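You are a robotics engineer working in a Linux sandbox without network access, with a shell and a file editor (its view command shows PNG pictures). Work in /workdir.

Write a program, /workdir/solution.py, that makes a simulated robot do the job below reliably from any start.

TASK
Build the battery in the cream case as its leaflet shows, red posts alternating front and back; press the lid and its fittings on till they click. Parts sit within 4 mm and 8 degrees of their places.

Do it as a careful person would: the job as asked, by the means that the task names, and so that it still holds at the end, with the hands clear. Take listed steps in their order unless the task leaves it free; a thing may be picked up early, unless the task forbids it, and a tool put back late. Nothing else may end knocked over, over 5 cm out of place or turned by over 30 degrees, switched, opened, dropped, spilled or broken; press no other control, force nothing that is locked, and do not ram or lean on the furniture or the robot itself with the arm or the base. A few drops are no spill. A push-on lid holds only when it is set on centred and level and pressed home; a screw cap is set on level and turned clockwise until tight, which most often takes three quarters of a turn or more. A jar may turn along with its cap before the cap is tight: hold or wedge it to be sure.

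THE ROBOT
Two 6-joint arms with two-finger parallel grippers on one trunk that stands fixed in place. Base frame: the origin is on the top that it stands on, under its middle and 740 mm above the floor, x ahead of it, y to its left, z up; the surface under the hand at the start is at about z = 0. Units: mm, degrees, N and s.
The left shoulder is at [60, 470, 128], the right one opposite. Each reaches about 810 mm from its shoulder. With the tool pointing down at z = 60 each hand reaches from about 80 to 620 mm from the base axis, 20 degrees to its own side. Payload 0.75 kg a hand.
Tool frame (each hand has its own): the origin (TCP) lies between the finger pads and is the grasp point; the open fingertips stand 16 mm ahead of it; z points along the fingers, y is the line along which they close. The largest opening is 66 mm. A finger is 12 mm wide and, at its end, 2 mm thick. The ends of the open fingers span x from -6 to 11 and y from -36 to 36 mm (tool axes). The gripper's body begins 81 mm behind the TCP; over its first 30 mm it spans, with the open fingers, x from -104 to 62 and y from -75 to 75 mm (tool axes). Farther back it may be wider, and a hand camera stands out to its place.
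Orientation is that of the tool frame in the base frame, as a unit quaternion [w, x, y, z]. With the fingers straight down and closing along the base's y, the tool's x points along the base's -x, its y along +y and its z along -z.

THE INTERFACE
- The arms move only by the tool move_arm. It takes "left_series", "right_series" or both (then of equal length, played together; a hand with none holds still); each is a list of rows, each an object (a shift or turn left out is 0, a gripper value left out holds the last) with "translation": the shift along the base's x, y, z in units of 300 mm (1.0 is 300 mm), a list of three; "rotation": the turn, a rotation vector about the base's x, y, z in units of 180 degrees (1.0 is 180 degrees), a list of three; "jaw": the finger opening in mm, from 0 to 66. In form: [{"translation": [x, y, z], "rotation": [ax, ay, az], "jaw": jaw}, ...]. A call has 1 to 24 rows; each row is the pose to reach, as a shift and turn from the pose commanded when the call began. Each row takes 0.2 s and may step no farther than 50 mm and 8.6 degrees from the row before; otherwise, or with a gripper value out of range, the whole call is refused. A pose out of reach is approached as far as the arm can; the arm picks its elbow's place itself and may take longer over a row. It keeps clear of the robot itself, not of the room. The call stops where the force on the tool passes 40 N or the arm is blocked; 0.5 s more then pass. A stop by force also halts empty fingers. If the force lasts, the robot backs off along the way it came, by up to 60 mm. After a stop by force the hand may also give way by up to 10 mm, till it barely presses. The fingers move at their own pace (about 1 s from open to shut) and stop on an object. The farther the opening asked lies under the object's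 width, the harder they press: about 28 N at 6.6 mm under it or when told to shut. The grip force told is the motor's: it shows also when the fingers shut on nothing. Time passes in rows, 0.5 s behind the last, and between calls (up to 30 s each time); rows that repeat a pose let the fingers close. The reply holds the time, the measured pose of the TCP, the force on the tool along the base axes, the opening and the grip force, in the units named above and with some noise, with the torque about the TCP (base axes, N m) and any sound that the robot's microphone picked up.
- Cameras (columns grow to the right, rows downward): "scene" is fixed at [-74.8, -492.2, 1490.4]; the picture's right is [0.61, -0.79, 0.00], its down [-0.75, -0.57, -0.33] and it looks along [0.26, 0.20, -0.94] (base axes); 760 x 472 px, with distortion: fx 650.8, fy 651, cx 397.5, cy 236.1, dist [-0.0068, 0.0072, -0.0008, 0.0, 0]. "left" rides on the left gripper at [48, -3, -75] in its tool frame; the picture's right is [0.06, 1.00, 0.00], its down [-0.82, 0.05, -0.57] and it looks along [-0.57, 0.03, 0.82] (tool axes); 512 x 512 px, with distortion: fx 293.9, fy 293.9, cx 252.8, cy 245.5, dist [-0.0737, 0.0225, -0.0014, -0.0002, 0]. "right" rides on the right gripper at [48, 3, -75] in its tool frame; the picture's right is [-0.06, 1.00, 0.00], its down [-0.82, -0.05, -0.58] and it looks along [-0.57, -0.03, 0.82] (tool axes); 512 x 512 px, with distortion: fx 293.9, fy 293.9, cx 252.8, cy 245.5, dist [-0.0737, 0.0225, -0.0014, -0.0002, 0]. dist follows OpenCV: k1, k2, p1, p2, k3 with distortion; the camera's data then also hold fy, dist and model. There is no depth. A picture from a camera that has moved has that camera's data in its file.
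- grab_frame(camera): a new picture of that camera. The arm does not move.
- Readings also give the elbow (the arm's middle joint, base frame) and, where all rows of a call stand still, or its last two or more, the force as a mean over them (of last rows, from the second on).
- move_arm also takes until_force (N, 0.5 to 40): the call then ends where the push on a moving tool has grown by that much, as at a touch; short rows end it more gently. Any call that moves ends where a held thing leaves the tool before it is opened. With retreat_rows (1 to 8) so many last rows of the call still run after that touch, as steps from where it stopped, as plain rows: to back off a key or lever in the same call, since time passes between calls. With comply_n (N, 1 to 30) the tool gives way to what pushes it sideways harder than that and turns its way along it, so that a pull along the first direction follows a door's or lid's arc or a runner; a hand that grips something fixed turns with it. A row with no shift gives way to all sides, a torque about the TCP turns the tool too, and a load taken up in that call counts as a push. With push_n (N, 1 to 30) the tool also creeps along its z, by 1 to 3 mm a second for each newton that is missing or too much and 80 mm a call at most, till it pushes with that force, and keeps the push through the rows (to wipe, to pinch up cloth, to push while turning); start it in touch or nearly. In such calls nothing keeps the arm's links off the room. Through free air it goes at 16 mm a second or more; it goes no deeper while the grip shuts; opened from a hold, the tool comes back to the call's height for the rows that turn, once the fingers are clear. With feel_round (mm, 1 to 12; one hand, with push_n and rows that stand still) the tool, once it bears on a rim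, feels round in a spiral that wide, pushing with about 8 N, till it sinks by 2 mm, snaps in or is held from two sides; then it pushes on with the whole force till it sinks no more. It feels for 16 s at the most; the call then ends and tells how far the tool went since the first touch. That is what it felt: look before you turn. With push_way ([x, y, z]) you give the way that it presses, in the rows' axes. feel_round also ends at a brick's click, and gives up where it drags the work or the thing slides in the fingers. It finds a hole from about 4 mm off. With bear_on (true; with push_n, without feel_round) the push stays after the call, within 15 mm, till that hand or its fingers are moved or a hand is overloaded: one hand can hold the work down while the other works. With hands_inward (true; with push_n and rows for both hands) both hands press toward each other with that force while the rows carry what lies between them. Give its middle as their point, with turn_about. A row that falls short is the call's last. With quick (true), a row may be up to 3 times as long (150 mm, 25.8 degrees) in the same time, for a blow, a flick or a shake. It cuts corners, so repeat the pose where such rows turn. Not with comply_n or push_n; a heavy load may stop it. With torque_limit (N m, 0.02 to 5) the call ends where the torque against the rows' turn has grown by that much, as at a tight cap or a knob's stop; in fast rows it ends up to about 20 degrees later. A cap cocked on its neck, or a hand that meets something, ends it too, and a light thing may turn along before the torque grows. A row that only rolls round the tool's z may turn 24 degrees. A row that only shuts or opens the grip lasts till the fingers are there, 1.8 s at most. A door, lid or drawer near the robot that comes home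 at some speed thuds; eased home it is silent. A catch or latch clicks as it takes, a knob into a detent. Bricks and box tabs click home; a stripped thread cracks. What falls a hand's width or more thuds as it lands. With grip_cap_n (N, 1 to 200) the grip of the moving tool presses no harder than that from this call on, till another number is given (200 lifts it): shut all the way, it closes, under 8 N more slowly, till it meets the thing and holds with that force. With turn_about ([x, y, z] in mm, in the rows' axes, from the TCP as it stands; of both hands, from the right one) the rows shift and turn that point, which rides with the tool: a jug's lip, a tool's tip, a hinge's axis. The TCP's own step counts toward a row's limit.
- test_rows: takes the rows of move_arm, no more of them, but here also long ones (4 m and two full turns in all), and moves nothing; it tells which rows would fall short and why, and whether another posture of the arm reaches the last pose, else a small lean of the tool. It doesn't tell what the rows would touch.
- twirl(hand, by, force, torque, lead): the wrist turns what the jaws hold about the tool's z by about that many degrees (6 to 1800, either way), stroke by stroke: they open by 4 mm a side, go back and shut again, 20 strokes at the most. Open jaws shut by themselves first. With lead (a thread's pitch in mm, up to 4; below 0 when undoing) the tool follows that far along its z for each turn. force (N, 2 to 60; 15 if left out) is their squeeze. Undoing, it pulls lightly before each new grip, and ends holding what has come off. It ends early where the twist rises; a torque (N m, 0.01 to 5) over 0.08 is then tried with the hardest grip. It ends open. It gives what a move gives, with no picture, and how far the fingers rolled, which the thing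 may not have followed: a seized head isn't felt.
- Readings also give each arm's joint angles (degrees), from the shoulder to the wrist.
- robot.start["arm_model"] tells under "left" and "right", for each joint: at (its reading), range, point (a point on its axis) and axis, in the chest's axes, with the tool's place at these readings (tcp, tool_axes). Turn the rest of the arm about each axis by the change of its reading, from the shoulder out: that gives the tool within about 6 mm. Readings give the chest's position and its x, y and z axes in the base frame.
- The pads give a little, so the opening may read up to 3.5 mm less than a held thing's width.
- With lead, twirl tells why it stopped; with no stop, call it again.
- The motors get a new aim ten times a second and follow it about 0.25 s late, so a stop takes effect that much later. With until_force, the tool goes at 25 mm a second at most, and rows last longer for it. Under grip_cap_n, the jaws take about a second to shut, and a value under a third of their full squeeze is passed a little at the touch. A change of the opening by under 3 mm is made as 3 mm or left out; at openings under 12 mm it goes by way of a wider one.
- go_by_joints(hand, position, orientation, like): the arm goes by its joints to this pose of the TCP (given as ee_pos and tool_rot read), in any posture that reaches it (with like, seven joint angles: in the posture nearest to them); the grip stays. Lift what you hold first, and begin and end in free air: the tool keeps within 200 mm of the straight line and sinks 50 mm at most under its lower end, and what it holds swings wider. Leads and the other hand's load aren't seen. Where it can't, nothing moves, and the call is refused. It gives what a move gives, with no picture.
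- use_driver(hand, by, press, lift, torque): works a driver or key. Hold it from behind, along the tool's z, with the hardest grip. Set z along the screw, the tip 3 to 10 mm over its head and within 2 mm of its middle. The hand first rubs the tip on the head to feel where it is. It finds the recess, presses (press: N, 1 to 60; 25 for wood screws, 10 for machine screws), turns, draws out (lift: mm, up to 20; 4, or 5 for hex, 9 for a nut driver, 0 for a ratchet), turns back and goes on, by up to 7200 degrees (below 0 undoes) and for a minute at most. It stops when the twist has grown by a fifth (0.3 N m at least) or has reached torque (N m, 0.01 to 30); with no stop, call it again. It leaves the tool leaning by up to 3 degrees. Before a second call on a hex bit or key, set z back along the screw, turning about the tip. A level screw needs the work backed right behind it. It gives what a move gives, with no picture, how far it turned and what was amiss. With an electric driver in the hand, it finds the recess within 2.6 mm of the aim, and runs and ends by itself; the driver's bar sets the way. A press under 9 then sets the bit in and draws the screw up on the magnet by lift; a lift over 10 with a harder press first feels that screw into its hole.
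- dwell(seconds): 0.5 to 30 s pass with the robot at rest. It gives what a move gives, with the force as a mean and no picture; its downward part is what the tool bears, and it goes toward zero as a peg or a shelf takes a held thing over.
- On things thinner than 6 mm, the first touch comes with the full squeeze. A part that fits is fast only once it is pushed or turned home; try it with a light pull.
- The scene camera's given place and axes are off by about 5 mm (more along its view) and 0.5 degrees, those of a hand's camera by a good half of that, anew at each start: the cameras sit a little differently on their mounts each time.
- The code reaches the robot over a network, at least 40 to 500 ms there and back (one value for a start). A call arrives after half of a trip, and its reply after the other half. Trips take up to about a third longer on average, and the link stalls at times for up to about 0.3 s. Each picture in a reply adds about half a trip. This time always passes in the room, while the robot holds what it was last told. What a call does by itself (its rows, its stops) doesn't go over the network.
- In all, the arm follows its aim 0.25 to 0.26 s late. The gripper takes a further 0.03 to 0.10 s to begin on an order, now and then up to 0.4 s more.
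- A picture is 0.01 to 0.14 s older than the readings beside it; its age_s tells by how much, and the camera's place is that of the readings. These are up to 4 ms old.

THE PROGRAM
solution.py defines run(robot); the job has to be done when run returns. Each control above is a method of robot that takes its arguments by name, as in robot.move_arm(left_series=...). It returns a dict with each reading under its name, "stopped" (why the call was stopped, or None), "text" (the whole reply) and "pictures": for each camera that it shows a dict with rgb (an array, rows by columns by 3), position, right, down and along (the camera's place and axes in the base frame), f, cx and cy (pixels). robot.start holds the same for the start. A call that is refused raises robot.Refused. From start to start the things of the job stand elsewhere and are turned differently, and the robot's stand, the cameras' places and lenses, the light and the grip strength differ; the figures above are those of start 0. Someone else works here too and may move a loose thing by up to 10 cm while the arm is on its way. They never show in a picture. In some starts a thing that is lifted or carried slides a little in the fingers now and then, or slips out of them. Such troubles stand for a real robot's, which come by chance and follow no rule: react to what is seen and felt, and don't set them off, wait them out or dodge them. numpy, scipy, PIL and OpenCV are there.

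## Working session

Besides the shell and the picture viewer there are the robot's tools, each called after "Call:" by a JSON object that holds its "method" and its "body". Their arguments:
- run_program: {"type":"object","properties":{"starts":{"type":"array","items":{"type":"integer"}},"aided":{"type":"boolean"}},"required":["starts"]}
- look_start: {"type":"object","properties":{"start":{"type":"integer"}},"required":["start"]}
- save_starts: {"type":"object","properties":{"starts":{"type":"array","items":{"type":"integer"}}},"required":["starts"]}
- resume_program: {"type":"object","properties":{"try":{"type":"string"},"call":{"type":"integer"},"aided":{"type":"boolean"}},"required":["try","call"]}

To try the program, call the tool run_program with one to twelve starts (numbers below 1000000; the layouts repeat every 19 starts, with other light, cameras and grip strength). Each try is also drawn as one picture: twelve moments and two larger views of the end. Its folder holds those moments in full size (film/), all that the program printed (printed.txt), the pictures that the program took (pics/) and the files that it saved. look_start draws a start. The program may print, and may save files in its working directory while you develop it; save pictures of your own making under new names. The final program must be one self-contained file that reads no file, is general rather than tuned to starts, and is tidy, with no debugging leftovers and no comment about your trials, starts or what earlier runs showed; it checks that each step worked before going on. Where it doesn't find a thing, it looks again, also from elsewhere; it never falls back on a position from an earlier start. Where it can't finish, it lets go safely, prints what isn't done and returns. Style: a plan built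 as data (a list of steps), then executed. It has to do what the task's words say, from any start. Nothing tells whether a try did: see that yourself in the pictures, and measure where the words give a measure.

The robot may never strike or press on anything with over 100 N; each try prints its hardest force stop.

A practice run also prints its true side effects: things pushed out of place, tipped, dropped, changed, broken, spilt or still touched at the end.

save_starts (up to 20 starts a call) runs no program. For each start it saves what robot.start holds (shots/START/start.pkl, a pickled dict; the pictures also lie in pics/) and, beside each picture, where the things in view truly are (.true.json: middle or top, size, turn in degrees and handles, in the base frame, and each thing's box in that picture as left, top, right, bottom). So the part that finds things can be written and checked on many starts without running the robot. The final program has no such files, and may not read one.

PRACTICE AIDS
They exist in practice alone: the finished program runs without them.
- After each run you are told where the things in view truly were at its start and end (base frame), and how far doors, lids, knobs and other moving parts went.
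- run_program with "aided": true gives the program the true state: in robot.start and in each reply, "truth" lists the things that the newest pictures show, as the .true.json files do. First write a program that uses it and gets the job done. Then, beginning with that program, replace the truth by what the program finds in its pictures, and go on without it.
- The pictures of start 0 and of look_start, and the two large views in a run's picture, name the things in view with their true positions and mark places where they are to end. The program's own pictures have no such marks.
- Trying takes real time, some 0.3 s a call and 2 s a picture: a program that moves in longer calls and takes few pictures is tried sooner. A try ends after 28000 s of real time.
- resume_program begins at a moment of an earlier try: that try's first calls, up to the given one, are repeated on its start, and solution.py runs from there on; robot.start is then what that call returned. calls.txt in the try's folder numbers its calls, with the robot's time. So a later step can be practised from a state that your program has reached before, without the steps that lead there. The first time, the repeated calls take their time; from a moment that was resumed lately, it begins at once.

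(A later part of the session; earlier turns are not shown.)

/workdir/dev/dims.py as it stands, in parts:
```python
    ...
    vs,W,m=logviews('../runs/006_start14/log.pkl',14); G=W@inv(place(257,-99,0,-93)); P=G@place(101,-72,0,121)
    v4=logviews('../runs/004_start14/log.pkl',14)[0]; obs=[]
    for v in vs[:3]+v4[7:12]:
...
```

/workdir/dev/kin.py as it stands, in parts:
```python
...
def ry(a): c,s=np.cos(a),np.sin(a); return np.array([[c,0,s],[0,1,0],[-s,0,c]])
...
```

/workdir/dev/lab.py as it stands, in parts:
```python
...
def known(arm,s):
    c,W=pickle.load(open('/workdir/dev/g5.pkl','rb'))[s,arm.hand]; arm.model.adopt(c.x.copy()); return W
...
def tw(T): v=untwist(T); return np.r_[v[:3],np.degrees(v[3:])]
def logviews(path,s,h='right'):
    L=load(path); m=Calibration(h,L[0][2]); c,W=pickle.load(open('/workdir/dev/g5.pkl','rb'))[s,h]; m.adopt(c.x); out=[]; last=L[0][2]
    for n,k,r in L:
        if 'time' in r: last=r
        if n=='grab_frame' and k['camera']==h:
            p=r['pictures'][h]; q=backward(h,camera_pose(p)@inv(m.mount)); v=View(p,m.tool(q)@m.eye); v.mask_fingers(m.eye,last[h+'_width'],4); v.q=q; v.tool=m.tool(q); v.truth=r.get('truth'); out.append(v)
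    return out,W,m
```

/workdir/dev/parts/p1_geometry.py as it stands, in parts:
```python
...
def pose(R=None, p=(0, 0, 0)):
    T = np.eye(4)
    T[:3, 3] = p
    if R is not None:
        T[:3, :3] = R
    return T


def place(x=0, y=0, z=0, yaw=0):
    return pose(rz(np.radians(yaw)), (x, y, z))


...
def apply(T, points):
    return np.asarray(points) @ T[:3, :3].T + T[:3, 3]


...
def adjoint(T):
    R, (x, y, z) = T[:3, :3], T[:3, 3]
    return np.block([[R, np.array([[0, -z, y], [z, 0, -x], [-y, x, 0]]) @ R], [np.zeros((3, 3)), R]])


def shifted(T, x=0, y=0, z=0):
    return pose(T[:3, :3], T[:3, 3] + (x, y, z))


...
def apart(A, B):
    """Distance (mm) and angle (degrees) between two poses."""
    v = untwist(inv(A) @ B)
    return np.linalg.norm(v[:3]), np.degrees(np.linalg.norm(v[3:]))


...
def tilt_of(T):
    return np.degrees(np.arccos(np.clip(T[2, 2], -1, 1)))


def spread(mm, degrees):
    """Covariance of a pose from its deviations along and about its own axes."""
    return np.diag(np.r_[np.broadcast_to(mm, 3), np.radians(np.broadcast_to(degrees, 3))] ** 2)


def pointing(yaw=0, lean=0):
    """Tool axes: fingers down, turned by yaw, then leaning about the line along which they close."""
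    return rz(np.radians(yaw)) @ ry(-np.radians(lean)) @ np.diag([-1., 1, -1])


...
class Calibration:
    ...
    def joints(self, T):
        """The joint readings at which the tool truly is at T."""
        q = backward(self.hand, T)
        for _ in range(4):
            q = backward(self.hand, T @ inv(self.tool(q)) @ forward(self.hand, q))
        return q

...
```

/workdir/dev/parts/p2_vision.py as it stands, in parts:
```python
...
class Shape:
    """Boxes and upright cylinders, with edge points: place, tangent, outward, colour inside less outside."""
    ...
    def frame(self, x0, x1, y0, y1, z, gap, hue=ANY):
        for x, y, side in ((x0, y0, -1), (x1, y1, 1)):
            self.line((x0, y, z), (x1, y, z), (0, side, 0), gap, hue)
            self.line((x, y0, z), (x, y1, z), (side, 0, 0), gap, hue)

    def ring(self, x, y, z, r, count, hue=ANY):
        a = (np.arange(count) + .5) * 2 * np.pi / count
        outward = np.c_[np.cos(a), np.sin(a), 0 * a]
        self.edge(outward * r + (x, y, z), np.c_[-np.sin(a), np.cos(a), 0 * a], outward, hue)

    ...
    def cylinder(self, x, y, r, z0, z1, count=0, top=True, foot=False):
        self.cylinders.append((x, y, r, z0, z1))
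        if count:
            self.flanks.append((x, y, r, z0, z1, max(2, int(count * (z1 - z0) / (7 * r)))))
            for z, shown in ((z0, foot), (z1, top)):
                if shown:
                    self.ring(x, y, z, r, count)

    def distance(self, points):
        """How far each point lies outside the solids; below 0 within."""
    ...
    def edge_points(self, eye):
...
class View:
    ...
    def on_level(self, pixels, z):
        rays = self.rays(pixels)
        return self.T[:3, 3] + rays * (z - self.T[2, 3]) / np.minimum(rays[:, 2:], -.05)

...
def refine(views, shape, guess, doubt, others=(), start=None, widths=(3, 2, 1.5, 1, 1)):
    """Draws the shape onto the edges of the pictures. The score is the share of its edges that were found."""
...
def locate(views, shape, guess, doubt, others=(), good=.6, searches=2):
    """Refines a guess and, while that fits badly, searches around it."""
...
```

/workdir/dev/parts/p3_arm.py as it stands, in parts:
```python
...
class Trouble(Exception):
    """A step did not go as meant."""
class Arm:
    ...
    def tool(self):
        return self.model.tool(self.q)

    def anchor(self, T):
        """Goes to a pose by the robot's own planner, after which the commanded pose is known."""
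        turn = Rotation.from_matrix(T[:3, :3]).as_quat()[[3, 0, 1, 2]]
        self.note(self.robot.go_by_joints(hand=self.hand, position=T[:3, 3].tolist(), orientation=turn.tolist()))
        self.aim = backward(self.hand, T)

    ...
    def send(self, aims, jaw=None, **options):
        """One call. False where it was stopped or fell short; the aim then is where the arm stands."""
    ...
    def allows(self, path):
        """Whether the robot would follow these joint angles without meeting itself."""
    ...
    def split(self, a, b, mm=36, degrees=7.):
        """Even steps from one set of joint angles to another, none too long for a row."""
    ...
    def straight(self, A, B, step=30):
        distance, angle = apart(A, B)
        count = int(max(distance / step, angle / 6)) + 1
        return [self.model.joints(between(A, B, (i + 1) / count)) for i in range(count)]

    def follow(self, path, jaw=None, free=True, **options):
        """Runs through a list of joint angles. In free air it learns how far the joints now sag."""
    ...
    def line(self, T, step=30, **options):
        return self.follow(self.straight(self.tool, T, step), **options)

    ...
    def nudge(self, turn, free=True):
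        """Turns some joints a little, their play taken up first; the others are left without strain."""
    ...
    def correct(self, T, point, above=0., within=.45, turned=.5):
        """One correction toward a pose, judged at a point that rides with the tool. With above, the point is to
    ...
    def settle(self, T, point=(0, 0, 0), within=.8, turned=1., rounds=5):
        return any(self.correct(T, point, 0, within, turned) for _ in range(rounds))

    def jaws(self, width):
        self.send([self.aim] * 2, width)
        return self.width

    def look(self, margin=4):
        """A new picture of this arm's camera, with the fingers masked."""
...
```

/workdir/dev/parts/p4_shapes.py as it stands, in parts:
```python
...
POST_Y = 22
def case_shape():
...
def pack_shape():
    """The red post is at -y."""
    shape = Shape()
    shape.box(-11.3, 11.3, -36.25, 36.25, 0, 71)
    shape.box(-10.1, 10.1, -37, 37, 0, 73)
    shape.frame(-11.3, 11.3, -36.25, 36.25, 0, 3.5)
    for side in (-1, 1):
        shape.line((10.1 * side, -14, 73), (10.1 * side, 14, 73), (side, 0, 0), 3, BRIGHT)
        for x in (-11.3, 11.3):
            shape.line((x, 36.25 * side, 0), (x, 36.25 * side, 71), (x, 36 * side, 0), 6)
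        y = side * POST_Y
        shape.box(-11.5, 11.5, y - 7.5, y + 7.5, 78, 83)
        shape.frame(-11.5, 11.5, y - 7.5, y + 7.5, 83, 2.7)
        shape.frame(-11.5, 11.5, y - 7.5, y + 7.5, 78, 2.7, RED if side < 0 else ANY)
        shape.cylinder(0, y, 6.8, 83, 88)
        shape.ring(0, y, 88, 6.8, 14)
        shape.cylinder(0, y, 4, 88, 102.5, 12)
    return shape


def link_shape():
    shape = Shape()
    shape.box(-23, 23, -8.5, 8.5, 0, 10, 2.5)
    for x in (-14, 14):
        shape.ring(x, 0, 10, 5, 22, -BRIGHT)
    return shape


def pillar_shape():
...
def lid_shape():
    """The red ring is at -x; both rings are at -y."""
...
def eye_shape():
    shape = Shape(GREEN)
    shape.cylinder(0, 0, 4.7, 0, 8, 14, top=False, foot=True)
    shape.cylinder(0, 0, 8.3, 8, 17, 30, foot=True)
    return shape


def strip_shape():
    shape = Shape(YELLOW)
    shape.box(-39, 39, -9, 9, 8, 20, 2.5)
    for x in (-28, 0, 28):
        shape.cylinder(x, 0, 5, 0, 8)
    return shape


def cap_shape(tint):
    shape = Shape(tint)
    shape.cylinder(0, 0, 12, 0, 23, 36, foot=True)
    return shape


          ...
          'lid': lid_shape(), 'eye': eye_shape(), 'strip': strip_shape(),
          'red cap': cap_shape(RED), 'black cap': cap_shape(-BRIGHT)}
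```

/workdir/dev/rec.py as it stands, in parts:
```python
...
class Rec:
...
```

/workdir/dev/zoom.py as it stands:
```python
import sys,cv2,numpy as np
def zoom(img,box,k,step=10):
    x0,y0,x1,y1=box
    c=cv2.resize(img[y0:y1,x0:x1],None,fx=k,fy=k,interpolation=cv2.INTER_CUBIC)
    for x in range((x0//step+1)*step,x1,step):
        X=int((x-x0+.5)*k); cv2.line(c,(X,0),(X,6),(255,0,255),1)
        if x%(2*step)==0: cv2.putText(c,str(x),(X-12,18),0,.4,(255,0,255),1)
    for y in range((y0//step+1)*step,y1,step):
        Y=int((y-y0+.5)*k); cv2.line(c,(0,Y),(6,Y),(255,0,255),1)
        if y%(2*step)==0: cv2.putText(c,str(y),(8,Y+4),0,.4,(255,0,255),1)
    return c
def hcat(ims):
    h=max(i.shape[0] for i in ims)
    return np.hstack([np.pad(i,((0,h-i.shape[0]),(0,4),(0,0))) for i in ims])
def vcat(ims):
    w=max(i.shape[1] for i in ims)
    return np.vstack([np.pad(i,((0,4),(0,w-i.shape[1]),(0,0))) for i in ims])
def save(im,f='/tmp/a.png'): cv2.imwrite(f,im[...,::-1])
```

View /tmp/a.png

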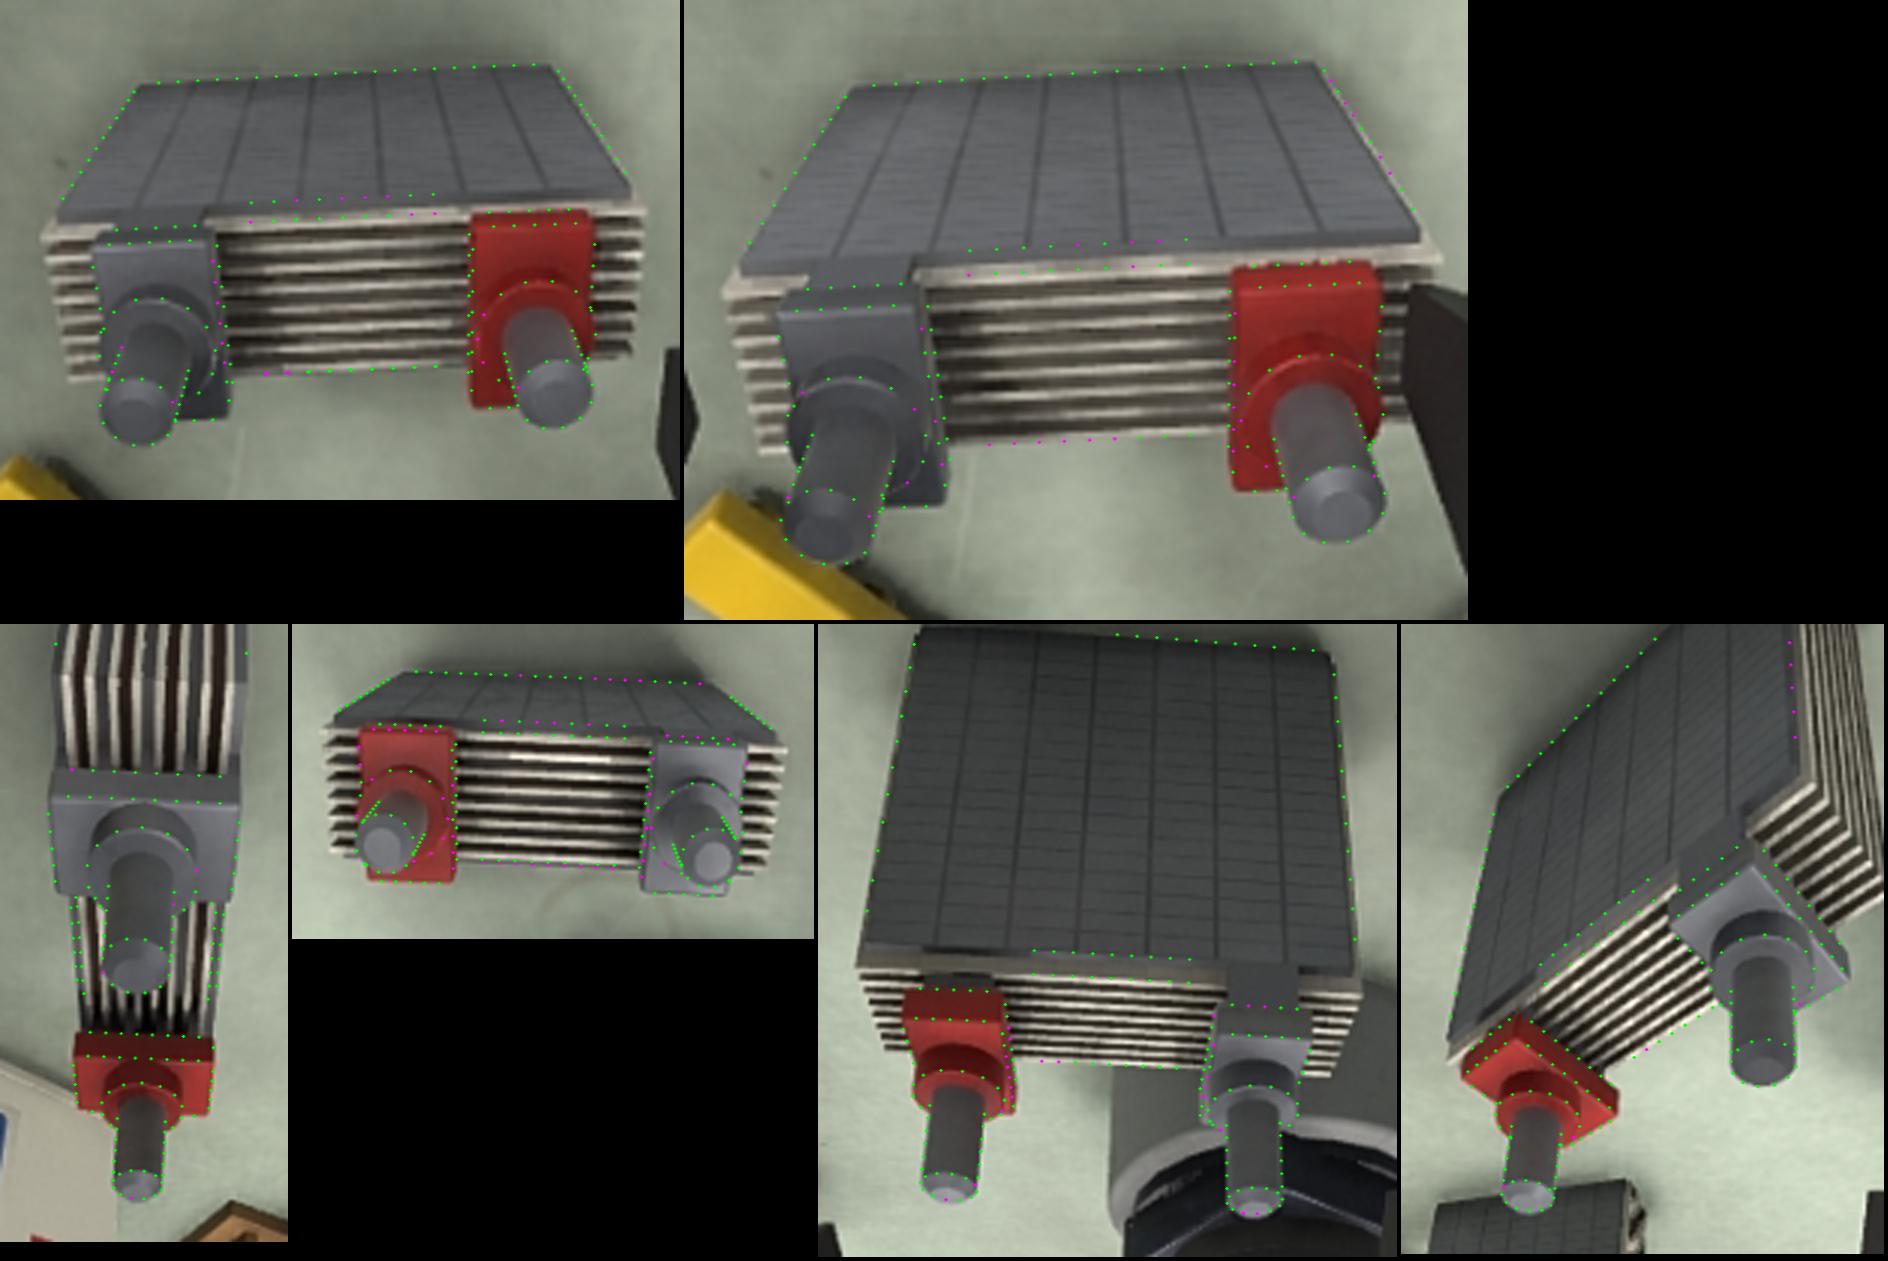

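```bash
cd /workdir/dev/parts && python - <<'E'
f='p4_shapes.py'; s=open(f).read()
a=s.index("    shape.box(-11.3, 11.3"); b=s.index("        shape.cylinder(0, y, 6.8")
s=s[:a]+'''    shape.box(-11.5, 11.5, -36, 36, 0, 70)
    shape.box(-10.1, 10.1, -37, 37, 0, 73)
    shape.frame(-11.5, 11.5, -36, 36, 0, 3.5)
    for side in (-1, 1):
        for x in (-11.5, 11.5):
            shape.line((x, 36 * side, 0), (x, 36 * side, 70), (x, 36 * side, 0), 6)
        y = side * POST_Y
        shape.box(-11, 11, y - 6, y + 6, 70, 78)
        shape.box(-11.5, 11.5, y - 7, y + 7, 77.8, 82.8)
        shape.frame(-11.5, 11.5, y - 7, y + 7, 82.8, 2.7)
        if side < 0:
            shape.frame(-11.5, 11.5, y - 7, y + 7, 77.8, 2.7, RED)
'''+s[b:]
s=s.replace("shape.cylinder(0, y, 6.8, 83, 88)\n        shape.ring(0, y, 88, 6.8, 14)\n        shape.cylinder(0, y, 4, 88, 102.5, 12)","shape.cylinder(0, y, 6.8, 82.8, 87.8)\n        shape.ring(0, y, 87.8, 6.8, 14)\n        shape.cylinder(0, y, 4, 87.8, 102.5, 14)")
open(f,'w').write(s)
E
cat > p5_planning.py <<'E'


# ---------------------------------------------------------------- grips and the room they need

class Grip:
    """A way to hold a part: the turns of the hand, the place of the pads' middle, the fingertips' height,
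    the width held and how much wider the fingers open for it."""

    def __init__(self, yaws, pads, tips, width, extra, leans=(0, 10, -10, 20, -20, 30, -30, 40, -40)):
        self.yaws, self.pads, self.tips, self.width, self.leans = yaws, pads, tips, width, leans
        self.opening = min(width + extra, 66)

    def poses(self):
        """Each pose of the tool in the part's frame, with its lean."""
        for lean in self.leans:
            a = np.radians(lean)
            reach = (self.pads[2] - self.tips - 5.75 * abs(np.sin(a))) / np.cos(a)
            for yaw in self.yaws:
                R = pointing(yaw, lean)
                yield pose(R, self.pads - R @ (2.7, 0, 16 - reach)), lean


class Kind:
    def __init__(self, shape, turns, grips, spare_grips=()):
        self.shape, self.turns, self.grips, self.spare_grips = shape, turns, list(grips), list(spare_grips)
        self.points = shape.edge_points(np.array([0, 0, 1e3]))[::4, :3]
        self.round = len(turns) > 2


ALL_ROUND = range(0, 360, 30)
KINDS = {
    'case': Kind(case_shape(), (0,), []),
    'pack': Kind(pack_shape(), (0,), [Grip((0, 180), (0, 0, 97.5), 91.5, 52, 14, (0, 10, -10, 20, -20))],
                 [Grip((0, 180), (0, 0, 97.5), 90.5, 52, 14, (30, -30, 40, -40)), Grip((90, 270), (0, 0, 61), 50, 23, 22)]),
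    'link': Kind(link_shape(), (0, 180), [Grip((0, 180), (0, 0, 7), 2.5, 17, 13)], [Grip((90, 270), (0, 0, 7), 2.5, 46, 11)]),
    'pillar': Kind(pillar_shape(), ALL_ROUND, [Grip(ALL_ROUND, (0, 0, 29), 21, 15, 14)]),
    'lid': Kind(lid_shape(), (0,), [Grip((0, 180), (-4, 9, 34.5), 29.5, 26, 12, (0, 10, -10, 20, -20))]),
    'eye': Kind(eye_shape(), ALL_ROUND, [Grip(ALL_ROUND, (0, 0, 13), 9, 16.6, 13, (0, 10, -10, 20, -20, 30, -30))]),
    'strip': Kind(strip_shape(), (0, 180), [Grip((0, 180), (0, 0, 15.5), 10.5, 18, 13)]),
    'red cap': Kind(cap_shape(RED), ALL_ROUND, [Grip(ALL_ROUND, (0, 0, 16), 9, 24, 13)]),
    'black cap': Kind(cap_shape(-BRIGHT), ALL_ROUND, [Grip(ALL_ROUND, (0, 0, 16), 9, 24, 13)]),
}

# The gripper's rail, motor, cameras and wrist as boxes in the tool's frame.
HAND_BODY = [((-18, -75, -100), (20, 75, -70)), ((-35, -40, -105), (35, 40, -90)), ((42, -9, -95), (62, 9, -73)),
             ((-112, -25, -140), (-60, 25, -93)), ((-40, -30, -215), (25, 30, -105))]


def hand_points(width):
    """Points on the gripper, each with the room it is to keep."""
    points = []
    for z in (16, 11, 6, 0, -8, -17, -27, -38, -50, -62):
        x0, x1, y0, y1 = (np.interp(-z, -np.array(FINGER)[:, 0], column) for column in np.array(FINGER)[:, 1:].T)
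        points += [(x, side * (width / 2 + y), z, np.interp(-z, (-16, 20), (1, 3)))
                   for side in (-1, 1) for x in np.linspace(x0, x1, 3 if z > -20 else 4) for y in (y0, y1)]
    for low, high in HAND_BODY:
        axes = [np.linspace(a, b, int((b - a) / 22) + 2) for a, b in zip(low, high)]
        grid = np.stack(np.meshgrid(*axes), -1).reshape(-1, 3)
        points += [(*p, 7) for p in grid[((grid == low) | (grid == high)).any(1)]]
    return np.array(points)


def room(points, T, obstacles):
    """What is left at each point, moved by T, of the room it is to keep; 20 mm count as plenty."""
    world = apply(T, points[:, :3])
    low, high = world.min(0) - 30, world.max(0) + 30
    left = np.full(len(points), 20.)
    for shape, where, span in obstacles:
        if (where[:3, 3] > low - span).all() and (where[:3, 3] < high + span).all():
            near = np.linalg.norm(world - where[:3, 3], axis=1) < span + 30
            if near.any():
                left[near] = np.minimum(left[near], shape.distance(apply(inv(where), world[near])) - points[near, 3])
    return left


def strain(arm, T):
    """0 for an easy posture, growing toward the ends of the joints' ranges, and infinite beyond them."""
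    q = arm.model.joints(T)
    spare = np.degrees(np.minimum(q - LOWEST, HIGHEST - q))
    if spare.min() < 0 or apart(arm.model.tool(q), T)[0] > 1:
        return np.inf
    return ((1 - spare / (10, 10, 25, 10, 15, 12)).clip(0) ** 2).sum() * 3


def raised(arm, T, height):
    """The pose lifted to a height and, where that is out of reach, drawn toward the arm's easy range."""
    outward = (T[:3, 3] - SHOULDER[arm.hand]) * (1, 1, 0)
    radius = np.linalg.norm(outward)
    for back in range(0, 200, 15):
        up = shifted(T, *(outward / radius * (max(210 - radius, 0) - back) + (0, 0, max(height - T[2, 3], 0))))
        if arm.model.joints(up)[2] > np.radians(46):
            break
    return up
E
sed -i '/^SHAPES = /,$d' p4_shapes.py && sed -i -e :a -e '/^\n*$/{$d;N;ba' -e '}' p4_shapes.py
cat > p7_hands.py <<'E'


# ---------------------------------------------------------------- picking and seating

HOME = {'left': pose(pointing(-20), (300, 400, 300)), 'right': pose(pointing(20), (300, -380, 280))}
CLEAR_HEIGHT = 165


class Plan:
    """A grip for a part: by which arm, the tool's pose in the part's frame, and what speaks against it."""

    def __init__(self, arm, grip, hold, cost):
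        self.arm, self.grip, self.hold, self.cost = arm, grip, hold, cost


class Hands:
    """Moves parts about without touching anything else."""

    def __init__(self, bench):
        self.bench = bench
        self.held = None
        self.in_hand = np.eye(4)

    def moving_points(self, width, kind=None, in_hand=None):
        points = hand_points(width)
        if kind is not None:
            load = apply(in_hand, KINDS[kind].points)
            points = np.vstack([points, np.c_[load, np.full(len(load), 4)]])
        return points

    def is_free(self, arm, path, points, obstacles):
        return all(room(points, arm.model.tool(q), obstacles).min() > 0 for q in path)

    def travel_height(self, kind=None, in_hand=None):
        return CLEAR_HEIGHT + (16 if kind is None else max(np.linalg.norm(in_hand[:3, 3]) - 25 * (kind == 'pack'), 16))

    def travel(self, arm, T, jaw=None):
        """Goes through free air to T: directly, by a higher way or by way of the arm's home."""
        other = self.bench.other(arm)
        if apart(other.tool, HOME[other.hand])[0] > 40:
            self.park(other)
        load = (self.held.kind, self.in_hand) if self.held else ()
        points, obstacles = self.moving_points(max(arm.width, jaw or 0), *load), self.bench.obstacles(self.held)
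        goal, home = arm.model.joints(T), arm.model.joints(HOME[arm.hand])
        high = [arm.model.joints(raised(arm, A, max(arm.tool[2, 3], T[2, 3]) + 50)) for A in (arm.tool, T)]
        middle = [np.r_[(arm.q[0] + goal[0]) / 2, home[1:5], q[5]] for q in (arm.q, goal)]
        best = None
        for stops in ([], high, middle, [high[0], *middle, high[1]], [high[0], np.r_[home[:5], arm.q[5]], np.r_[home[:5], goal[5]], high[1]]):
            stops = [arm.q, *stops, goal]
            path = [q for a, b in zip(stops, stops[1:]) for q in arm.split(a, b)]
            least = min(room(points, arm.model.tool(q), obstacles).min() for q in path)
            if best is None or least > best[0]:
                best = least, path
            if least > min(5, room(points, T, obstacles).min() - 1):
                break
        if best[0] < -4 or not arm.follow(best[1], jaw):
            raise Trouble('no free way for the %s arm' % arm.hand)

    def rise(self, arm):
        """Lifts the hand, and what it holds, straight up and then out of the way."""
        height = self.travel_height(*((self.held.kind, self.in_hand) if self.held else ()))
        if arm.tool[2, 3] < height - 15:
            up = shifted(arm.tool, z=min(35, height - arm.tool[2, 3]))
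            arm.follow(arm.straight(arm.tool, up, 15) + arm.straight(up, raised(arm, up, height)))

    def park(self, arm):
        self.rise(arm)
        points = self.moving_points(arm.width)
        goal = arm.model.joints(HOME[arm.hand])
        path = arm.split(arm.q, goal)
        if not self.is_free(arm, path, points, self.bench.obstacles()):
            path = arm.split(arm.q, np.r_[goal[:5], arm.q[5]])
            path += arm.split(path[-1], goal)
        arm.follow(path)

    def stance(self, arm, T, width, obstacles):
        """What speaks against having the tool at T: a strained posture or little room."""
        cost = strain(arm, T)
        if np.isfinite(cost):
            points = hand_points(width)
            left = room(points, T, obstacles)
            cost += np.inf if left.min() < 0 else (1 - left[points[:, 2] < -5].min() / 12).clip(0) ** 2 * 2
        return cost + strain(arm, shifted(T, z=35)) / 3 if np.isfinite(cost) else cost

    def way_in(self, arm, T, height, gap=35):
        up = shifted(T, z=gap)
        top = raised(arm, up, height)
        return top, arm.straight(top, up, 25), arm.straight(up, T, 12)

    def grips(self, arm, part, grips):
        """All grips that this arm could take of a part where it lies, the best first."""
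        obstacles, plans = self.bench.obstacles(part), []
        for grip in grips:
            for hold, lean in grip.poses():
                cost = self.stance(arm, part.T @ hold, grip.opening + 2, obstacles) + (lean / 20) ** 2
                if np.isfinite(cost):
                    plans.append(Plan(arm, grip, hold, cost + .1 * abs(arm.model.joints(part.T @ hold)[5] - arm.q[5])))
        return sorted(plans, key=lambda plan: plan.cost)

    def can_go(self, arm, T, width, kind, in_hand, obstacles, gap=35):
        """Whether the way down to T and back is free, with and without the part."""
        top, upper, lower = self.way_in(arm, T, self.travel_height(kind, in_hand), gap)
        return (np.isfinite(strain(arm, top))
                and self.is_free(arm, lower, hand_points(width), obstacles)
                and self.is_free(arm, [arm.model.joints(top)] + upper, self.moving_points(width, kind, in_hand), obstacles)
                and arm.allows(arm.split(arm.q, arm.model.joints(top)) + upper + lower))

    def seatings(self, arm, kind, in_hand, width, step):
        """The turns in which a held part could go to its seat, the best first."""
        base, obstacles, found = self.bench.base(step), self.bench.obstacles(self.held), []
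        for turn in KINDS[kind].turns:
            seat = step.seat @ place(yaw=turn)
            T = base.T @ seat @ inv(in_hand)
            cost = self.stance(arm, T, width + 7, obstacles) + strain(arm, shifted(T, z=step.depth + 10)) / 3
            if np.isfinite(cost):
                under_camera = apply(inv(base.T) @ T, (65, 0, 0))
                found.append((cost + max(abs(under_camera[0]) - 70, 0) / 25 + max(abs(under_camera[1]) - 40, 0) / 50, seat))
        return sorted(found, key=lambda item: item[0])

    def plan_for_seat(self, part, step):
        """The best grip by which the right arm can both lift the part and seat it."""
        arm, options = self.bench.right, []
        for plan in self.grips(arm, part, KINDS[part.kind].grips)[:12]:
            for cost, seat in self.seatings(arm, part.kind, inv(plan.hold), plan.grip.width, step)[:1]:
                options.append((plan.cost + cost, plan, seat))
        for _, plan, seat in sorted(options, key=lambda item: item[0]):
            if self.can_go(arm, part.T @ plan.hold, plan.grip.opening, part.kind, inv(plan.hold), self.bench.obstacles(part)):
                return plan
        return None

    def see_held(self, arm, view, mm=.7, degrees=1.):
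        """Finds the held part between the fingers anew; it may have slid or turned there."""
        kind = KINDS[self.held.kind]
        guess = arm.tool @ self.in_hand
        pads = adjoint(inv(self.in_hand) @ pose(p=(2.7, 0, 9)))
        fit = refine([view], kind.shape, guess, pads @ spread(mm, degrees) @ pads.T)
        if fit.score < .5:
            wider = locate([view], kind.shape, guess, pads @ spread((4, 1, 4), (2, 7, 2)) @ pads.T, good=.55)
            fit = wider if wider.score > fit.score + .08 else fit
        if fit.score > .3:
            self.in_hand = inv(arm.tool) @ fit.T
        self.held.T = arm.tool @ self.in_hand
        return fit

    def pick(self, part, plan):
        arm, grip = plan.arm, plan.grip
        top, _, _ = self.way_in(arm, part.T @ plan.hold, self.travel_height())
        self.travel(arm, top, grip.opening)
        views = []
        for gap in (None, 38, 0):
            T = part.T @ plan.hold
            if gap == 0:
                arm.settle(shifted(T, z=grip.rise), (2.7, 0, 12), within=1.2, turned=1.5, rounds=3)
            if gap is not None and not arm.line(shifted(T, z=gap + 1.5), 30 if gap else 12):
                raise Trouble('something is in the way of the fingers')
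            if gap != 0:
                views.append(arm.look())
                self.bench.confirm(part, views, 4 if gap else 12)
        arm.settle(T, (2.7, 0, 12))
        self.bench.confirm(part, [arm.look()], 3)
        self.in_hand = inv(arm.tool) @ part.T
        width = arm.jaws(0)
        if not -4 < width - grip.width < 2.5:
            raise Trouble('the fingers shut to %.0f mm on the %s' % (width, part.kind))
        self.held, self.grip = part, grip
        self.in_hand[1, 3] = inv(plan.hold)[1, 3]
        self.rise(arm)
        self.check_held(arm)
        self.see_held(arm, arm.look(2), 1.2, 2.)

    def check_held(self, arm):
        if arm.width < self.grip.width - 6:
            kind, self.held.lost, self.held = self.held.kind, True, None
            raise Trouble('the %s slipped out of the fingers' % kind)

    def release(self, arm, extra=9):
        self.held.T = arm.tool @ self.in_hand
        self.held = None
        arm.jaws(arm.width + extra)
        self.rise(arm)
E
sed -i 's/        self.opening = min(width + extra, 66)/        self.opening = min(width + extra, 66)\n        self.rise = 20/' p5_planning.py
```

```text
(no output)
```

```bash
cd /workdir/dev/parts && cat > p6_bench.py <<'E'


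# ---------------------------------------------------------------- what lies on the bench

class Part:
    def __init__(self, kind, T):
        self.kind, self.T = kind, T
        self.on, self.seat = None, None
        self.lost = False

    @property
    def shape(self):
        return KINDS[self.kind].shape


def solid(box=None, cylinder=None):
    shape = Shape()
    if box:
        shape.box(*box)
    if cylinder:
        shape.cylinder(*cylinder)
    return shape


class Bench:
    """The two arms and all that is known to stand on the bench."""

    def __init__(self, robot):
        self.left, self.right = Arm(robot, 'left'), Arm(robot, 'right')
        self.parts = []
        self.case = self.lid = None
        self.wall = -590

    def other(self, arm):
        return self.left if arm is self.right else self.right

    def base(self, step):
        return self.lid if step.on == 'lid' else self.case

    def fixtures(self):
        room_ = solid((-900, 900, -900, 900, -100, 0), (0, 0, 55, 0, 600))
        room_.box(-900, 900, self.wall - 100, self.wall, 0, 900)
        for x, y, _ in SHOULDER.values():
            room_.cylinder(x, y, 100, 0, 20)
            room_.cylinder(x, y, 70, 0, 170)
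        edge = max([520] + [part.T[0, 3] + 15 for part in self.parts if part.kind != 'pack'])
        board = solid((0, 100, -900, 900, -50, 330))
        return [(room_, np.eye(4), 2e3), (board, pose(ry(np.radians(24)), (edge, 0, 0)), 2e3)]

    def obstacles(self, but=None):
        return self.fixtures() + [(part.shape, part.T, 135 if part.kind in ('case', 'lid', 'pack') else 45)
                                  for part in self.parts if part is not but and not part.lost]

    def neighbours(self, part, views):
        """The parts that may hide this one in these views."""
        eyes = np.array([view.T[:3, 3] for view in views])
        between_ = (eyes[:, None] + np.linspace(0, 1, 8)[:, None] * (part.T[:3, 3] - eyes)[:, None]).reshape(-1, 3)
        return [(other.shape, other.T) for other in self.parts if other is not part and not other.lost
                and np.linalg.norm((between_ - other.T[:3, 3])[:, :2], axis=1).min() < 110]

    def put(self, part, T):
        """Notes a part's pose, and that of all that is fitted to it."""
        part.T = T
        for other in self.parts:
            if other.on is part:
                self.put(other, T @ other.seat)

    def confirm(self, part, views, mm):
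        turn = .01 if KINDS[part.kind].round else mm / 2
        doubt = spread((mm / 2, mm / 2, 1.5 if part.kind == 'pack' else .6), (.5, .5, turn))
        fit = locate(views, part.shape, part.T, doubt, self.neighbours(part, views), good=.5)
        note('confirm', part.kind, round(fit.score, 2), fit.count, tw(inv(part.T) @ fit.T))
        if fit.score < .35:
            raise Trouble('the %s is not where it was' % part.kind)
        self.put(part, fit.T)
E
cat > p8_job.py <<'E'


# ---------------------------------------------------------------- the job

class Step:
    """One part to fit: its seat on the case or lid, how far it slides in, its play there, and whether it clicks."""

    def __init__(self, name, kind, on, seat, depth, play, clicks=False):
        self.name, self.kind, self.on, self.seat = name, kind, on, seat
        self.depth, self.play, self.clicks = depth, play, clicks


PLAN = (
    [Step('pack in cell %d' % (i + 1), 'pack', 'case', place(CELL_X[i], 0, 5, 180 * (i % 2)), 87, 1.1) for i in (0, 2, 4, 1, 3, 5)]
    + [Step('link from cell %d to %d' % (i + 1, i + 2), 'link', 'case', place(CELL_X[i] + 14, POST_Y * (-1) ** i, 93), 16, 1.6) for i in (0, 2, 4, 1, 3)]
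    + [Step('pillar on cell %d' % (i + 1), 'pillar', 'case', place(CELL_X[i], -POST_Y, 93), 16, 1.6) for i in (0, 5)]
    + [Step('lid', 'lid', 'case', place(0, 0, 86), 24, 1.1, True),
       Step('charge eye', 'eye', 'lid', place(14, -26, 29), 8, 1., True)]
    + [Step('vent strip at the %s end' % end, 'strip', 'lid', place(x, 9, 31), 8, 1., True) for end, x in (('+', -42), ('-', 42))]
    + [Step(kind, kind, 'lid', place(x, -POST_Y, 27), 20, 1.2, True) for kind, x in (('red cap', -70), ('black cap', 70))]
)


class Fitter(Hands):
    def see_base(self, base, view):
        """Finds the case or the lid anew in a picture that shows only a part of it."""
        doubt = spread((1.2, 1.2, .5), (.15, .15, .4))
        fit = refine([view], base.shape, base.T, doubt, self.bench.neighbours(base, [view]))
        if fit.count > 25 and fit.score > .45:
            self.bench.put(base, fit.T)
        return fit

    def enter(self, arm, step, seat):
        """Lines the held part up just above its seat and lets it in; where it lands on a rim, tries again."""
        base, gap = self.bench.base(step), 3.5
        for attempt in range(30):
            view = arm.look(2)
            self.check_held(arm)
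            f1 = self.see_held(arm, view)
            f2 = self.see_base(base, view)
            mouth, foot = base.T @ shifted(seat, z=step.depth), self.in_hand[:3, 3]
            note('  see %.2f %.2f %d' % (f1.score, f2.score, f2.count), tw(inv(mouth) @ self.held.T))
            within = step.play * (.4 if attempt % 10 < 6 else .6)
            if arm.correct(mouth @ inv(self.in_hand), foot, gap, within, .45 if step.kind in ('pack', 'lid') else 1.):
                shoulder = np.eye(6)[1] / arm.radius(foot)
                above = (arm.tool @ self.in_hand)[2, 3] - mouth[2, 3]
                arm.nudge(shoulder * (above + 6.5), free=False)
                sunk = mouth[2, 3] - (arm.tool @ self.in_hand)[2, 3]
                note('  sunk %.1f' % sunk, arm.reply['right_wrist_force'])
                if sunk > 3.5:
                    return
                arm.nudge(-shoulder * (6.5 + gap))
        raise Trouble('the %s does not go in' % step.kind)

    def bring(self, step):
        arm, base, part = self.bench.right, self.bench.base(step), self.held
        seat = self.seatings(arm, part.kind, self.in_hand, arm.width, step)[0][1]
        T = base.T @ seat @ inv(self.in_hand)
        self.travel(arm, raised(arm, shifted(T, z=step.depth + 25), self.travel_height(part.kind, self.in_hand)))
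        view = arm.look(2)
        self.check_held(arm)
        self.see_held(arm, view)
        self.see_base(base, view)
        arm.line(shifted(base.T @ seat @ inv(self.in_hand), z=step.depth + 8), 15)
        self.enter(arm, step, seat)
        return seat
E
cd /workdir && cat >> dev/lab.py <<'E'
def note(*a): print(*a,flush=True)
E
cat > dev/exp1.py <<'E'
from lab import *
NAMES={'empty battery case':'case','plate pack':'pack','cell link':'link','terminal pillar':'pillar','blue battery lid':'lid','yellow vent strip':'strip','green charge eye':'eye','red post cap':'red cap','black post cap':'black cap'}
def setup(robot):
    rb=Rec(robot); B=Bench(rb); W=known(B.right,14); G=W@inv(place(257,-99,0,-93))
    for k,x,y,yaw in (('case',257,-99,-93),('pack',101,-72,121),('pack',172,82,95),('pack',434,11,-86),('link',363,-438,-72),('link',439,-251,-56),('link',248,-454,-48),('link',455,-393,-134),('link',370,-286,-88),('pillar',352,-104,0),('pillar',221,-393,0),('lid',433,-110,-90),('strip',106,-174,163),('strip',233,-296,98),('red cap',440,-507,0),('black cap',327,-223,0),('eye',350,-385,0)):
        B.parts.append(Part(k,G@place(x,y,0,yaw)))
    B.case=B.parts[0]; B.lid=[p for p in B.parts if p.kind=='lid'][0]
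    for a in (B.left,B.right): a.anchor(HOME[a.hand])
    return rb,B,Fitter(B)
def truth(rb,kind):
    t=rb.grab_frame(camera='scene')['truth']+rb.grab_frame(camera='right')['truth']; c=[x for x in t if 'case' in x['name']][0]; C=inv(place(*c['centre'][:2],0,c['yaw']))
    print('  truth',c['centre'],c['yaw'],{(*apply(C,x['centre']).round(1).tolist()[:2],x['yaw']-c['yaw'],x['tilt'],*x['foot_top_z']) for x in t if NAMES.get(x['name'])==kind and np.hypot(*apply(C,x['centre'])[:2])<90})
def say(A,tag):
    extra=[l for l in A.reply['text'].split('\n') if not l.startswith(('left','right_','time','chest','right joints'))]
    print('  ',tag,'z %.1f'%A.tool[2,3],'F',A.reply['right_wrist_force'],'w',A.width,extra)
def do(rb,B,F,step,part,press=0):
    A=B.right; print('==',step.name,A.reply['time'],rb.n); t=time.time(); plan=F.plan_for_seat(part,step); print('plan',round(time.time()-t,1),plan.cost,tilt_of(plan.hold))
    F.pick(part,plan); seat=F.bring(step); base=B.base(step); T=base.T@seat@inv(F.in_hand)
    A.line(shifted(T,z=-3),12,free=False,until_force=20); say(A,'down'); print('   at',tw(inv(base.T@seat)@A.tool@F.in_hand))
    for k in range(press):
        if 'click' in A.reply['text'] or A.reply['stopped']: break
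        A.send([A.aim+A.model.joints(shifted(A.tool,z=-4))-A.q]*2); say(A,'press')
    F.see_held(A,A.look(2),2,2); print('   at',tw(inv(base.T@seat)@part.T))
    if press: A.line(A.tool)
    F.release(A); part.on=base; part.seat=inv(base.T)@part.T; truth(rb,part.kind)
E
python - <<'E'
import json,glob
for f in glob.glob('/workdir/shots/14/pics/*true.json')+glob.glob('/workdir/runs/004_start14/pics/*.json'):
    for t in json.load(open(f)).get('things',[]):
        if 'eye' in t['name']: print(t)
import sys; sys.path.insert(0,'/workdir/dev')
from rec import load
print({(t['name'],tuple(t['centre'])) for n,k,r in load('/workdir/runs/004_start14/log.pkl') for t in r.get('truth',[]) if 'eye' in t['name']})
E
```

```text
set()
```

```bash
cd /workdir/dev && python - <<'E'
from lab import *
vs,W,m=logviews('../runs/004_start14/log.pkl',14); G=W@inv(place(257,-99,0,-93))
v=vs[17]; p=v.on_level([[420,86]],14)[0]; f=locate(vs[17:20],KINDS['eye'].shape,place(*p[:2]),spread((4,4,.3),.1)); print((inv(G)@f.T)[:3,3],f.score)
e=(inv(G)@f.T)[:2,3].round().astype(int); s=open('exp1.py').read().replace("350,-385",f"{e[0]},{e[1]}"); open('exp1.py','w').write(s)
E
cd .. && cat > solution.py <<'E'
import sys; sys.path.insert(0,'/workdir/dev')
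from exp1 import *
def run(robot):
    rb,B,F=setup(robot); P=B.parts; S={s.name:s for s in PLAN}
    for name,i,press in (('pack in cell 1',1,0),('pack in cell 2',2,0),('pack in cell 6',3,0),('link from cell 1 to 2',4,0),('pillar on cell 1',9,0),('pillar on cell 6',10,0),('lid',11,8)):
        do(rb,B,F,S[name],P[i],press)
E
```

```text
[ 338.32 -378.66   -0.08] 0.5936469266199876
```

Call:
{"method": "run_program", "body": {"starts": [14], "aided": true}}

```text
start 14: the program crashed; ended at 55 s after 80 calls; force stops 0; side effects: nb pack2 is still touched; picture: runs/009_start14/film.png
truly, at the start (base frame, mm): empty battery case middle [257.0, -99.0, 46.0], turned -93.0 degrees; plate pack middle [282.0, 201.0, 60.0], turned -88.0 degrees; plate pack middle [172.0, 82.0, 52.0], turned 95.0 degrees; plate pack middle [101.0, -72.0, 52.0], turned 121.0 degrees; plate pack middle [159.0, 272.0, 52.0], turned 175.0 degrees; plate pack middle [124.0, 172.0, 52.0], turned 166.0 degrees; plate pack middle [434.0, 11.0, 52.0], turned -86.0 degrees; cell link middle [363.0, -438.0, 5.0], turned -72.0 degrees; cell link middle [439.0, -251.0, 5.0], turned -56.0 degrees; cell link middle [248.0, -454.0, 5.0], turned -48.0 degrees; cell link middle [455.0, -393.0, 5.0], turned -134.0 degrees; cell link middle [370.0, -286.0, 5.0], turned -88.0 degrees; terminal pillar middle [352.0, -104.0, 20.0], turned -125.0 degrees; terminal pillar middle [221.0, -393.0, 20.0], turned -169.0 degrees; blue battery lid middle [433.0, -110.0, 20.0], turned -90.0 degrees; yellow vent strip middle [106.0, -174.0, 10.0], turned 163.0 degrees
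truly, at the end (base frame, mm): empty battery case middle [257.0, -99.0, 46.0], turned -93.0 degrees; plate pack middle [282.0, 201.0, 60.0], turned -88.0 degrees; plate pack middle [172.0, 82.0, 52.0], turned 95.0 degrees; plate pack middle [261.0, -28.0, 154.0], turned -93.0 degrees; plate pack middle [159.0, 272.0, 52.0], turned 175.0 degrees; plate pack middle [124.0, 172.0, 52.0], turned 166.0 degrees; plate pack middle [434.0, 11.0, 52.0], turned -86.0 degrees; cell link middle [363.0, -438.0, 5.0], turned -72.0 degrees; cell link middle [439.0, -251.0, 5.0], turned -56.0 degrees; cell link middle [455.0, -393.0, 5.0], turned -134.0 degrees; terminal pillar middle [352.0, -104.0, 20.0], turned -125.0 degrees; blue battery lid middle [433.0, -110.0, 20.0], turned -90.0 degrees; yellow vent strip middle [106.0, -174.0, 10.0], turned 163.0 degrees; yellow vent strip middle [233.0, -296.0, 10.0], turned 98.0 degrees; red post cap middle [440.0, -507.0, 12.0], turned -77.0 degrees; black post cap middle [327.0, -223.0, 12.0], turned 91.0 degrees
36  0.14]
  see 0.64 0.78 113 [ 1.68 -0.14  1.44  0.15 -1.29 -0.05]
  see 0.68 0.83 120 [-1.86  0.36  1.22 -0.39  0.9  -0.32]
  see 0.72 0.82 121 [-1.1   0.    3.59 -0.39  1.17 -0.32]
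  see 0.64 0.78 112 [ 1.37 -0.27  0.57 -0.27  0.31  0.04]
  see 0.61 0.78 110 [ 1.57  0.2   1.58  0.02  0.02 -0.15]
  see 0.67 0.83 120 [-1.37  0.2   5.15 -0.3   1.2  -0.37]
  see 0.69 0.84 120 [-1.44 -0.08  5.27 -0.33  1.23 -0.44]
  see 0.69 0.80 122 [-0.48 -0.5   4.09 -0.45  1.05  0.29]
  sunk 1.8 [-3.7, -5.9, -5.6]
  see 0.68 0.84 125 [ 0.   -0.63  8.64 -0.23  1.41  0.39]
  see 0.69 0.85 123 [-0.47 -0.47  9.01 -0.22  1.5   0.37]
  see 0.68 0.84 119 [-1.42 -0.36  6.31 -0.32  1.31  0.53]
  see 0.71 0.82 119 [-1.31 -0.52  2.68 -0.54  0.98  0.49]
  see 0.65 0.78 111 [ 1.4   0.64  0.96 -0.33  0.16  0.43]
  see 0.68 0.82 122 [-1.13  0.47  4.2  -0.47  1.02 -0.45]
  see 0.69 0.84 120 [-1.86  0.61  4.33 -0.49  1.19 -0.46]
  see 0.70 0.83 119 [-1.3  -0.11  3.54 -0.51  1.04  0.2 ]
  see 0.67 0.78 113 [ 1.24 -1.17 -0.26 -0.69  0.42  0.3 ]
  see 0.67 0.78 118 [ 1.6  -1.27 -0.75 -0.69  0.43  0.4 ]
  see 0.70 0.80 123 [-0.25 -0.95  2.17 -0.61  0.78  0.35]
  see 0.71 0.83 118 [-1.59  0.04  2.31 -0.55  1.13  0.46]
  see 0.69 0.82 119 [-1.31  0.76  2.26 -0.51  1.09  0.43]
  see 0.68 0.81 126 [ 0.33 -0.01  4.24 -0.51  1.29  0.06]
  see 0.64 0.79 130 [ 0.66 -0.28  3.98 -0.59  1.37 -0.19]
  see 0.68 0.84 125 [-0.26  0.13  8.6   0.42  0.84  0.32]
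  see 0.64 0.80 122 [-0.51  0.18  1.25  0.18 -0.    0.32]
  see 0.64 0.80 124 [ 0.09 -0.31  1.02  0.02  0.16  0.14]
  see 0.66 0.79 127 [ 0.22 -0.4   1.75 -0.01  0.25  0.1 ]
  sunk 0.6 [-1.9, -3.1, -2.4]
  see 0.69 0.81 130 [ 0.55 -0.35  7.13  0.27  0.37  0.34]
Traceback (most recent call last):
  File "solution.py", line 6, in run
    do(rb,B,F,S[name],P[i],press)
    ~~^^^^^^^^^^^^^^^^^^^^^^^^^^^
  File "/workdir/dev/exp1.py", line 18, in do
    F.pick(part,plan); seat=F.bring(step); base=B.base(step); T=base.T@seat@inv(F.in_hand)
                            ~~~~~~~^^^^^^
  File "/workdir/dev/parts/p8_job.py", line 65, in bring
    self.enter(arm, step, seat)
    ~~~~~~~~~~^^^^^^^^^^^^^^^^^
  File "/workdir/dev/parts/p8_job.py", line 53, in enter
    raise Trouble('the %s does not go in' % step.kind)
lab.Trouble: the pack does not go in
```

```bash
cd /workdir/runs/009_start14 && cut -c1-260 printed.txt | head -60
```

```text
== pack in cell 1 3.1 2
plan 0.3 0.2551281696733018 180.0
confirm pack 0.71 179 [-0.2   0.04  0.51 -0.03 -0.16  0.44]
confirm pack 0.72 356 [-0.08  0.1  -0.34  0.18 -0.04 -0.04]
confirm pack 0.72 172 [-0.12  0.03  0.22 -0.11  0.03  0.03]
  see 0.72 0.84 125 [-0.5  -0.68  8.46  0.11  0.22  0.16]
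  see 0.70 0.81 121 [-0.85 -0.57  2.04 -0.11 -0.36  0.14]
  see 0.64 0.78 113 [ 1.68 -0.14  1.44  0.15 -1.29 -0.05]
  see 0.68 0.83 120 [-1.86  0.36  1.22 -0.39  0.9  -0.32]
  see 0.72 0.82 121 [-1.1   0.    3.59 -0.39  1.17 -0.32]
  see 0.64 0.78 112 [ 1.37 -0.27  0.57 -0.27  0.31  0.04]
  see 0.61 0.78 110 [ 1.57  0.2   1.58  0.02  0.02 -0.15]
  see 0.67 0.83 120 [-1.37  0.2   5.15 -0.3   1.2  -0.37]
  see 0.69 0.84 120 [-1.44 -0.08  5.27 -0.33  1.23 -0.44]
  see 0.69 0.80 122 [-0.48 -0.5   4.09 -0.45  1.05  0.29]
  sunk 1.8 [-3.7, -5.9, -5.6]
  see 0.68 0.84 125 [ 0.   -0.63  8.64 -0.23  1.41  0.39]
  see 0.69 0.85 123 [-0.47 -0.47  9.01 -0.22  1.5   0.37]
  see 0.68 0.84 119 [-1.42 -0.36  6.31 -0.32  1.31  0.53]
  see 0.71 0.82 119 [-1.31 -0.52  2.68 -0.54  0.98  0.49]
  see 0.65 0.78 111 [ 1.4   0.64  0.96 -0.33  0.16  0.43]
  see 0.68 0.82 122 [-1.13  0.47  4.2  -0.47  1.02 -0.45]
  see 0.69 0.84 120 [-1.86  0.61  4.33 -0.49  1.19 -0.46]
  see 0.70 0.83 119 [-1.3  -0.11  3.54 -0.51  1.04  0.2 ]
  see 0.67 0.78 113 [ 1.24 -1.17 -0.26 -0.69  0.42  0.3 ]
  see 0.67 0.78 118 [ 1.6  -1.27 -0.75 -0.69  0.43  0.4 ]
  see 0.70 0.80 123 [-0.25 -0.95  2.17 -0.61  0.78  0.35]
  see 0.71 0.83 118 [-1.59  0.04  2.31 -0.55  1.13  0.46]
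  see 0.69 0.82 119 [-1.31  0.76  2.26 -0.51  1.09  0.43]
  see 0.68 0.81 126 [ 0.33 -0.01  4.24 -0.51  1.29  0.06]
  see 0.64 0.79 130 [ 0.66 -0.28  3.98 -0.59  1.37 -0.19]
  see 0.68 0.84 125 [-0.26  0.13  8.6   0.42  0.84  0.32]
  see 0.64 0.80 122 [-0.51  0.18  1.25  0.18 -0.    0.32]
  see 0.64 0.80 124 [ 0.09 -0.31  1.02  0.02  0.16  0.14]
  see 0.66 0.79 127 [ 0.22 -0.4   1.75 -0.01  0.25  0.1 ]
  sunk 0.6 [-1.9, -3.1, -2.4]
  see 0.69 0.81 130 [ 0.55 -0.35  7.13  0.27  0.37  0.34]
Traceback (most recent call last):
  File "solution.py", line 6, in run
    do(rb,B,F,S[name],P[i],press)
    ~~^^^^^^^^^^^^^^^^^^^^^^^^^^^
  File "/workdir/dev/exp1.py", line 18, in do
    F.pick(part,plan); seat=F.bring(step); base=B.base(step); T=base.T@seat@inv(F.in_hand)
                            ~~~~~~~^^^^^^
  File "/workdir/dev/parts/p8_job.py", line 65, in bring
    self.enter(arm, step, seat)
    ~~~~~~~~~~^^^^^^^^^^^^^^^^^
  File "/workdir/dev/parts/p8_job.py", line 53, in enter
    raise Trouble('the %s does not go in' % step.kind)
lab.Trouble: the pack does not go in
```

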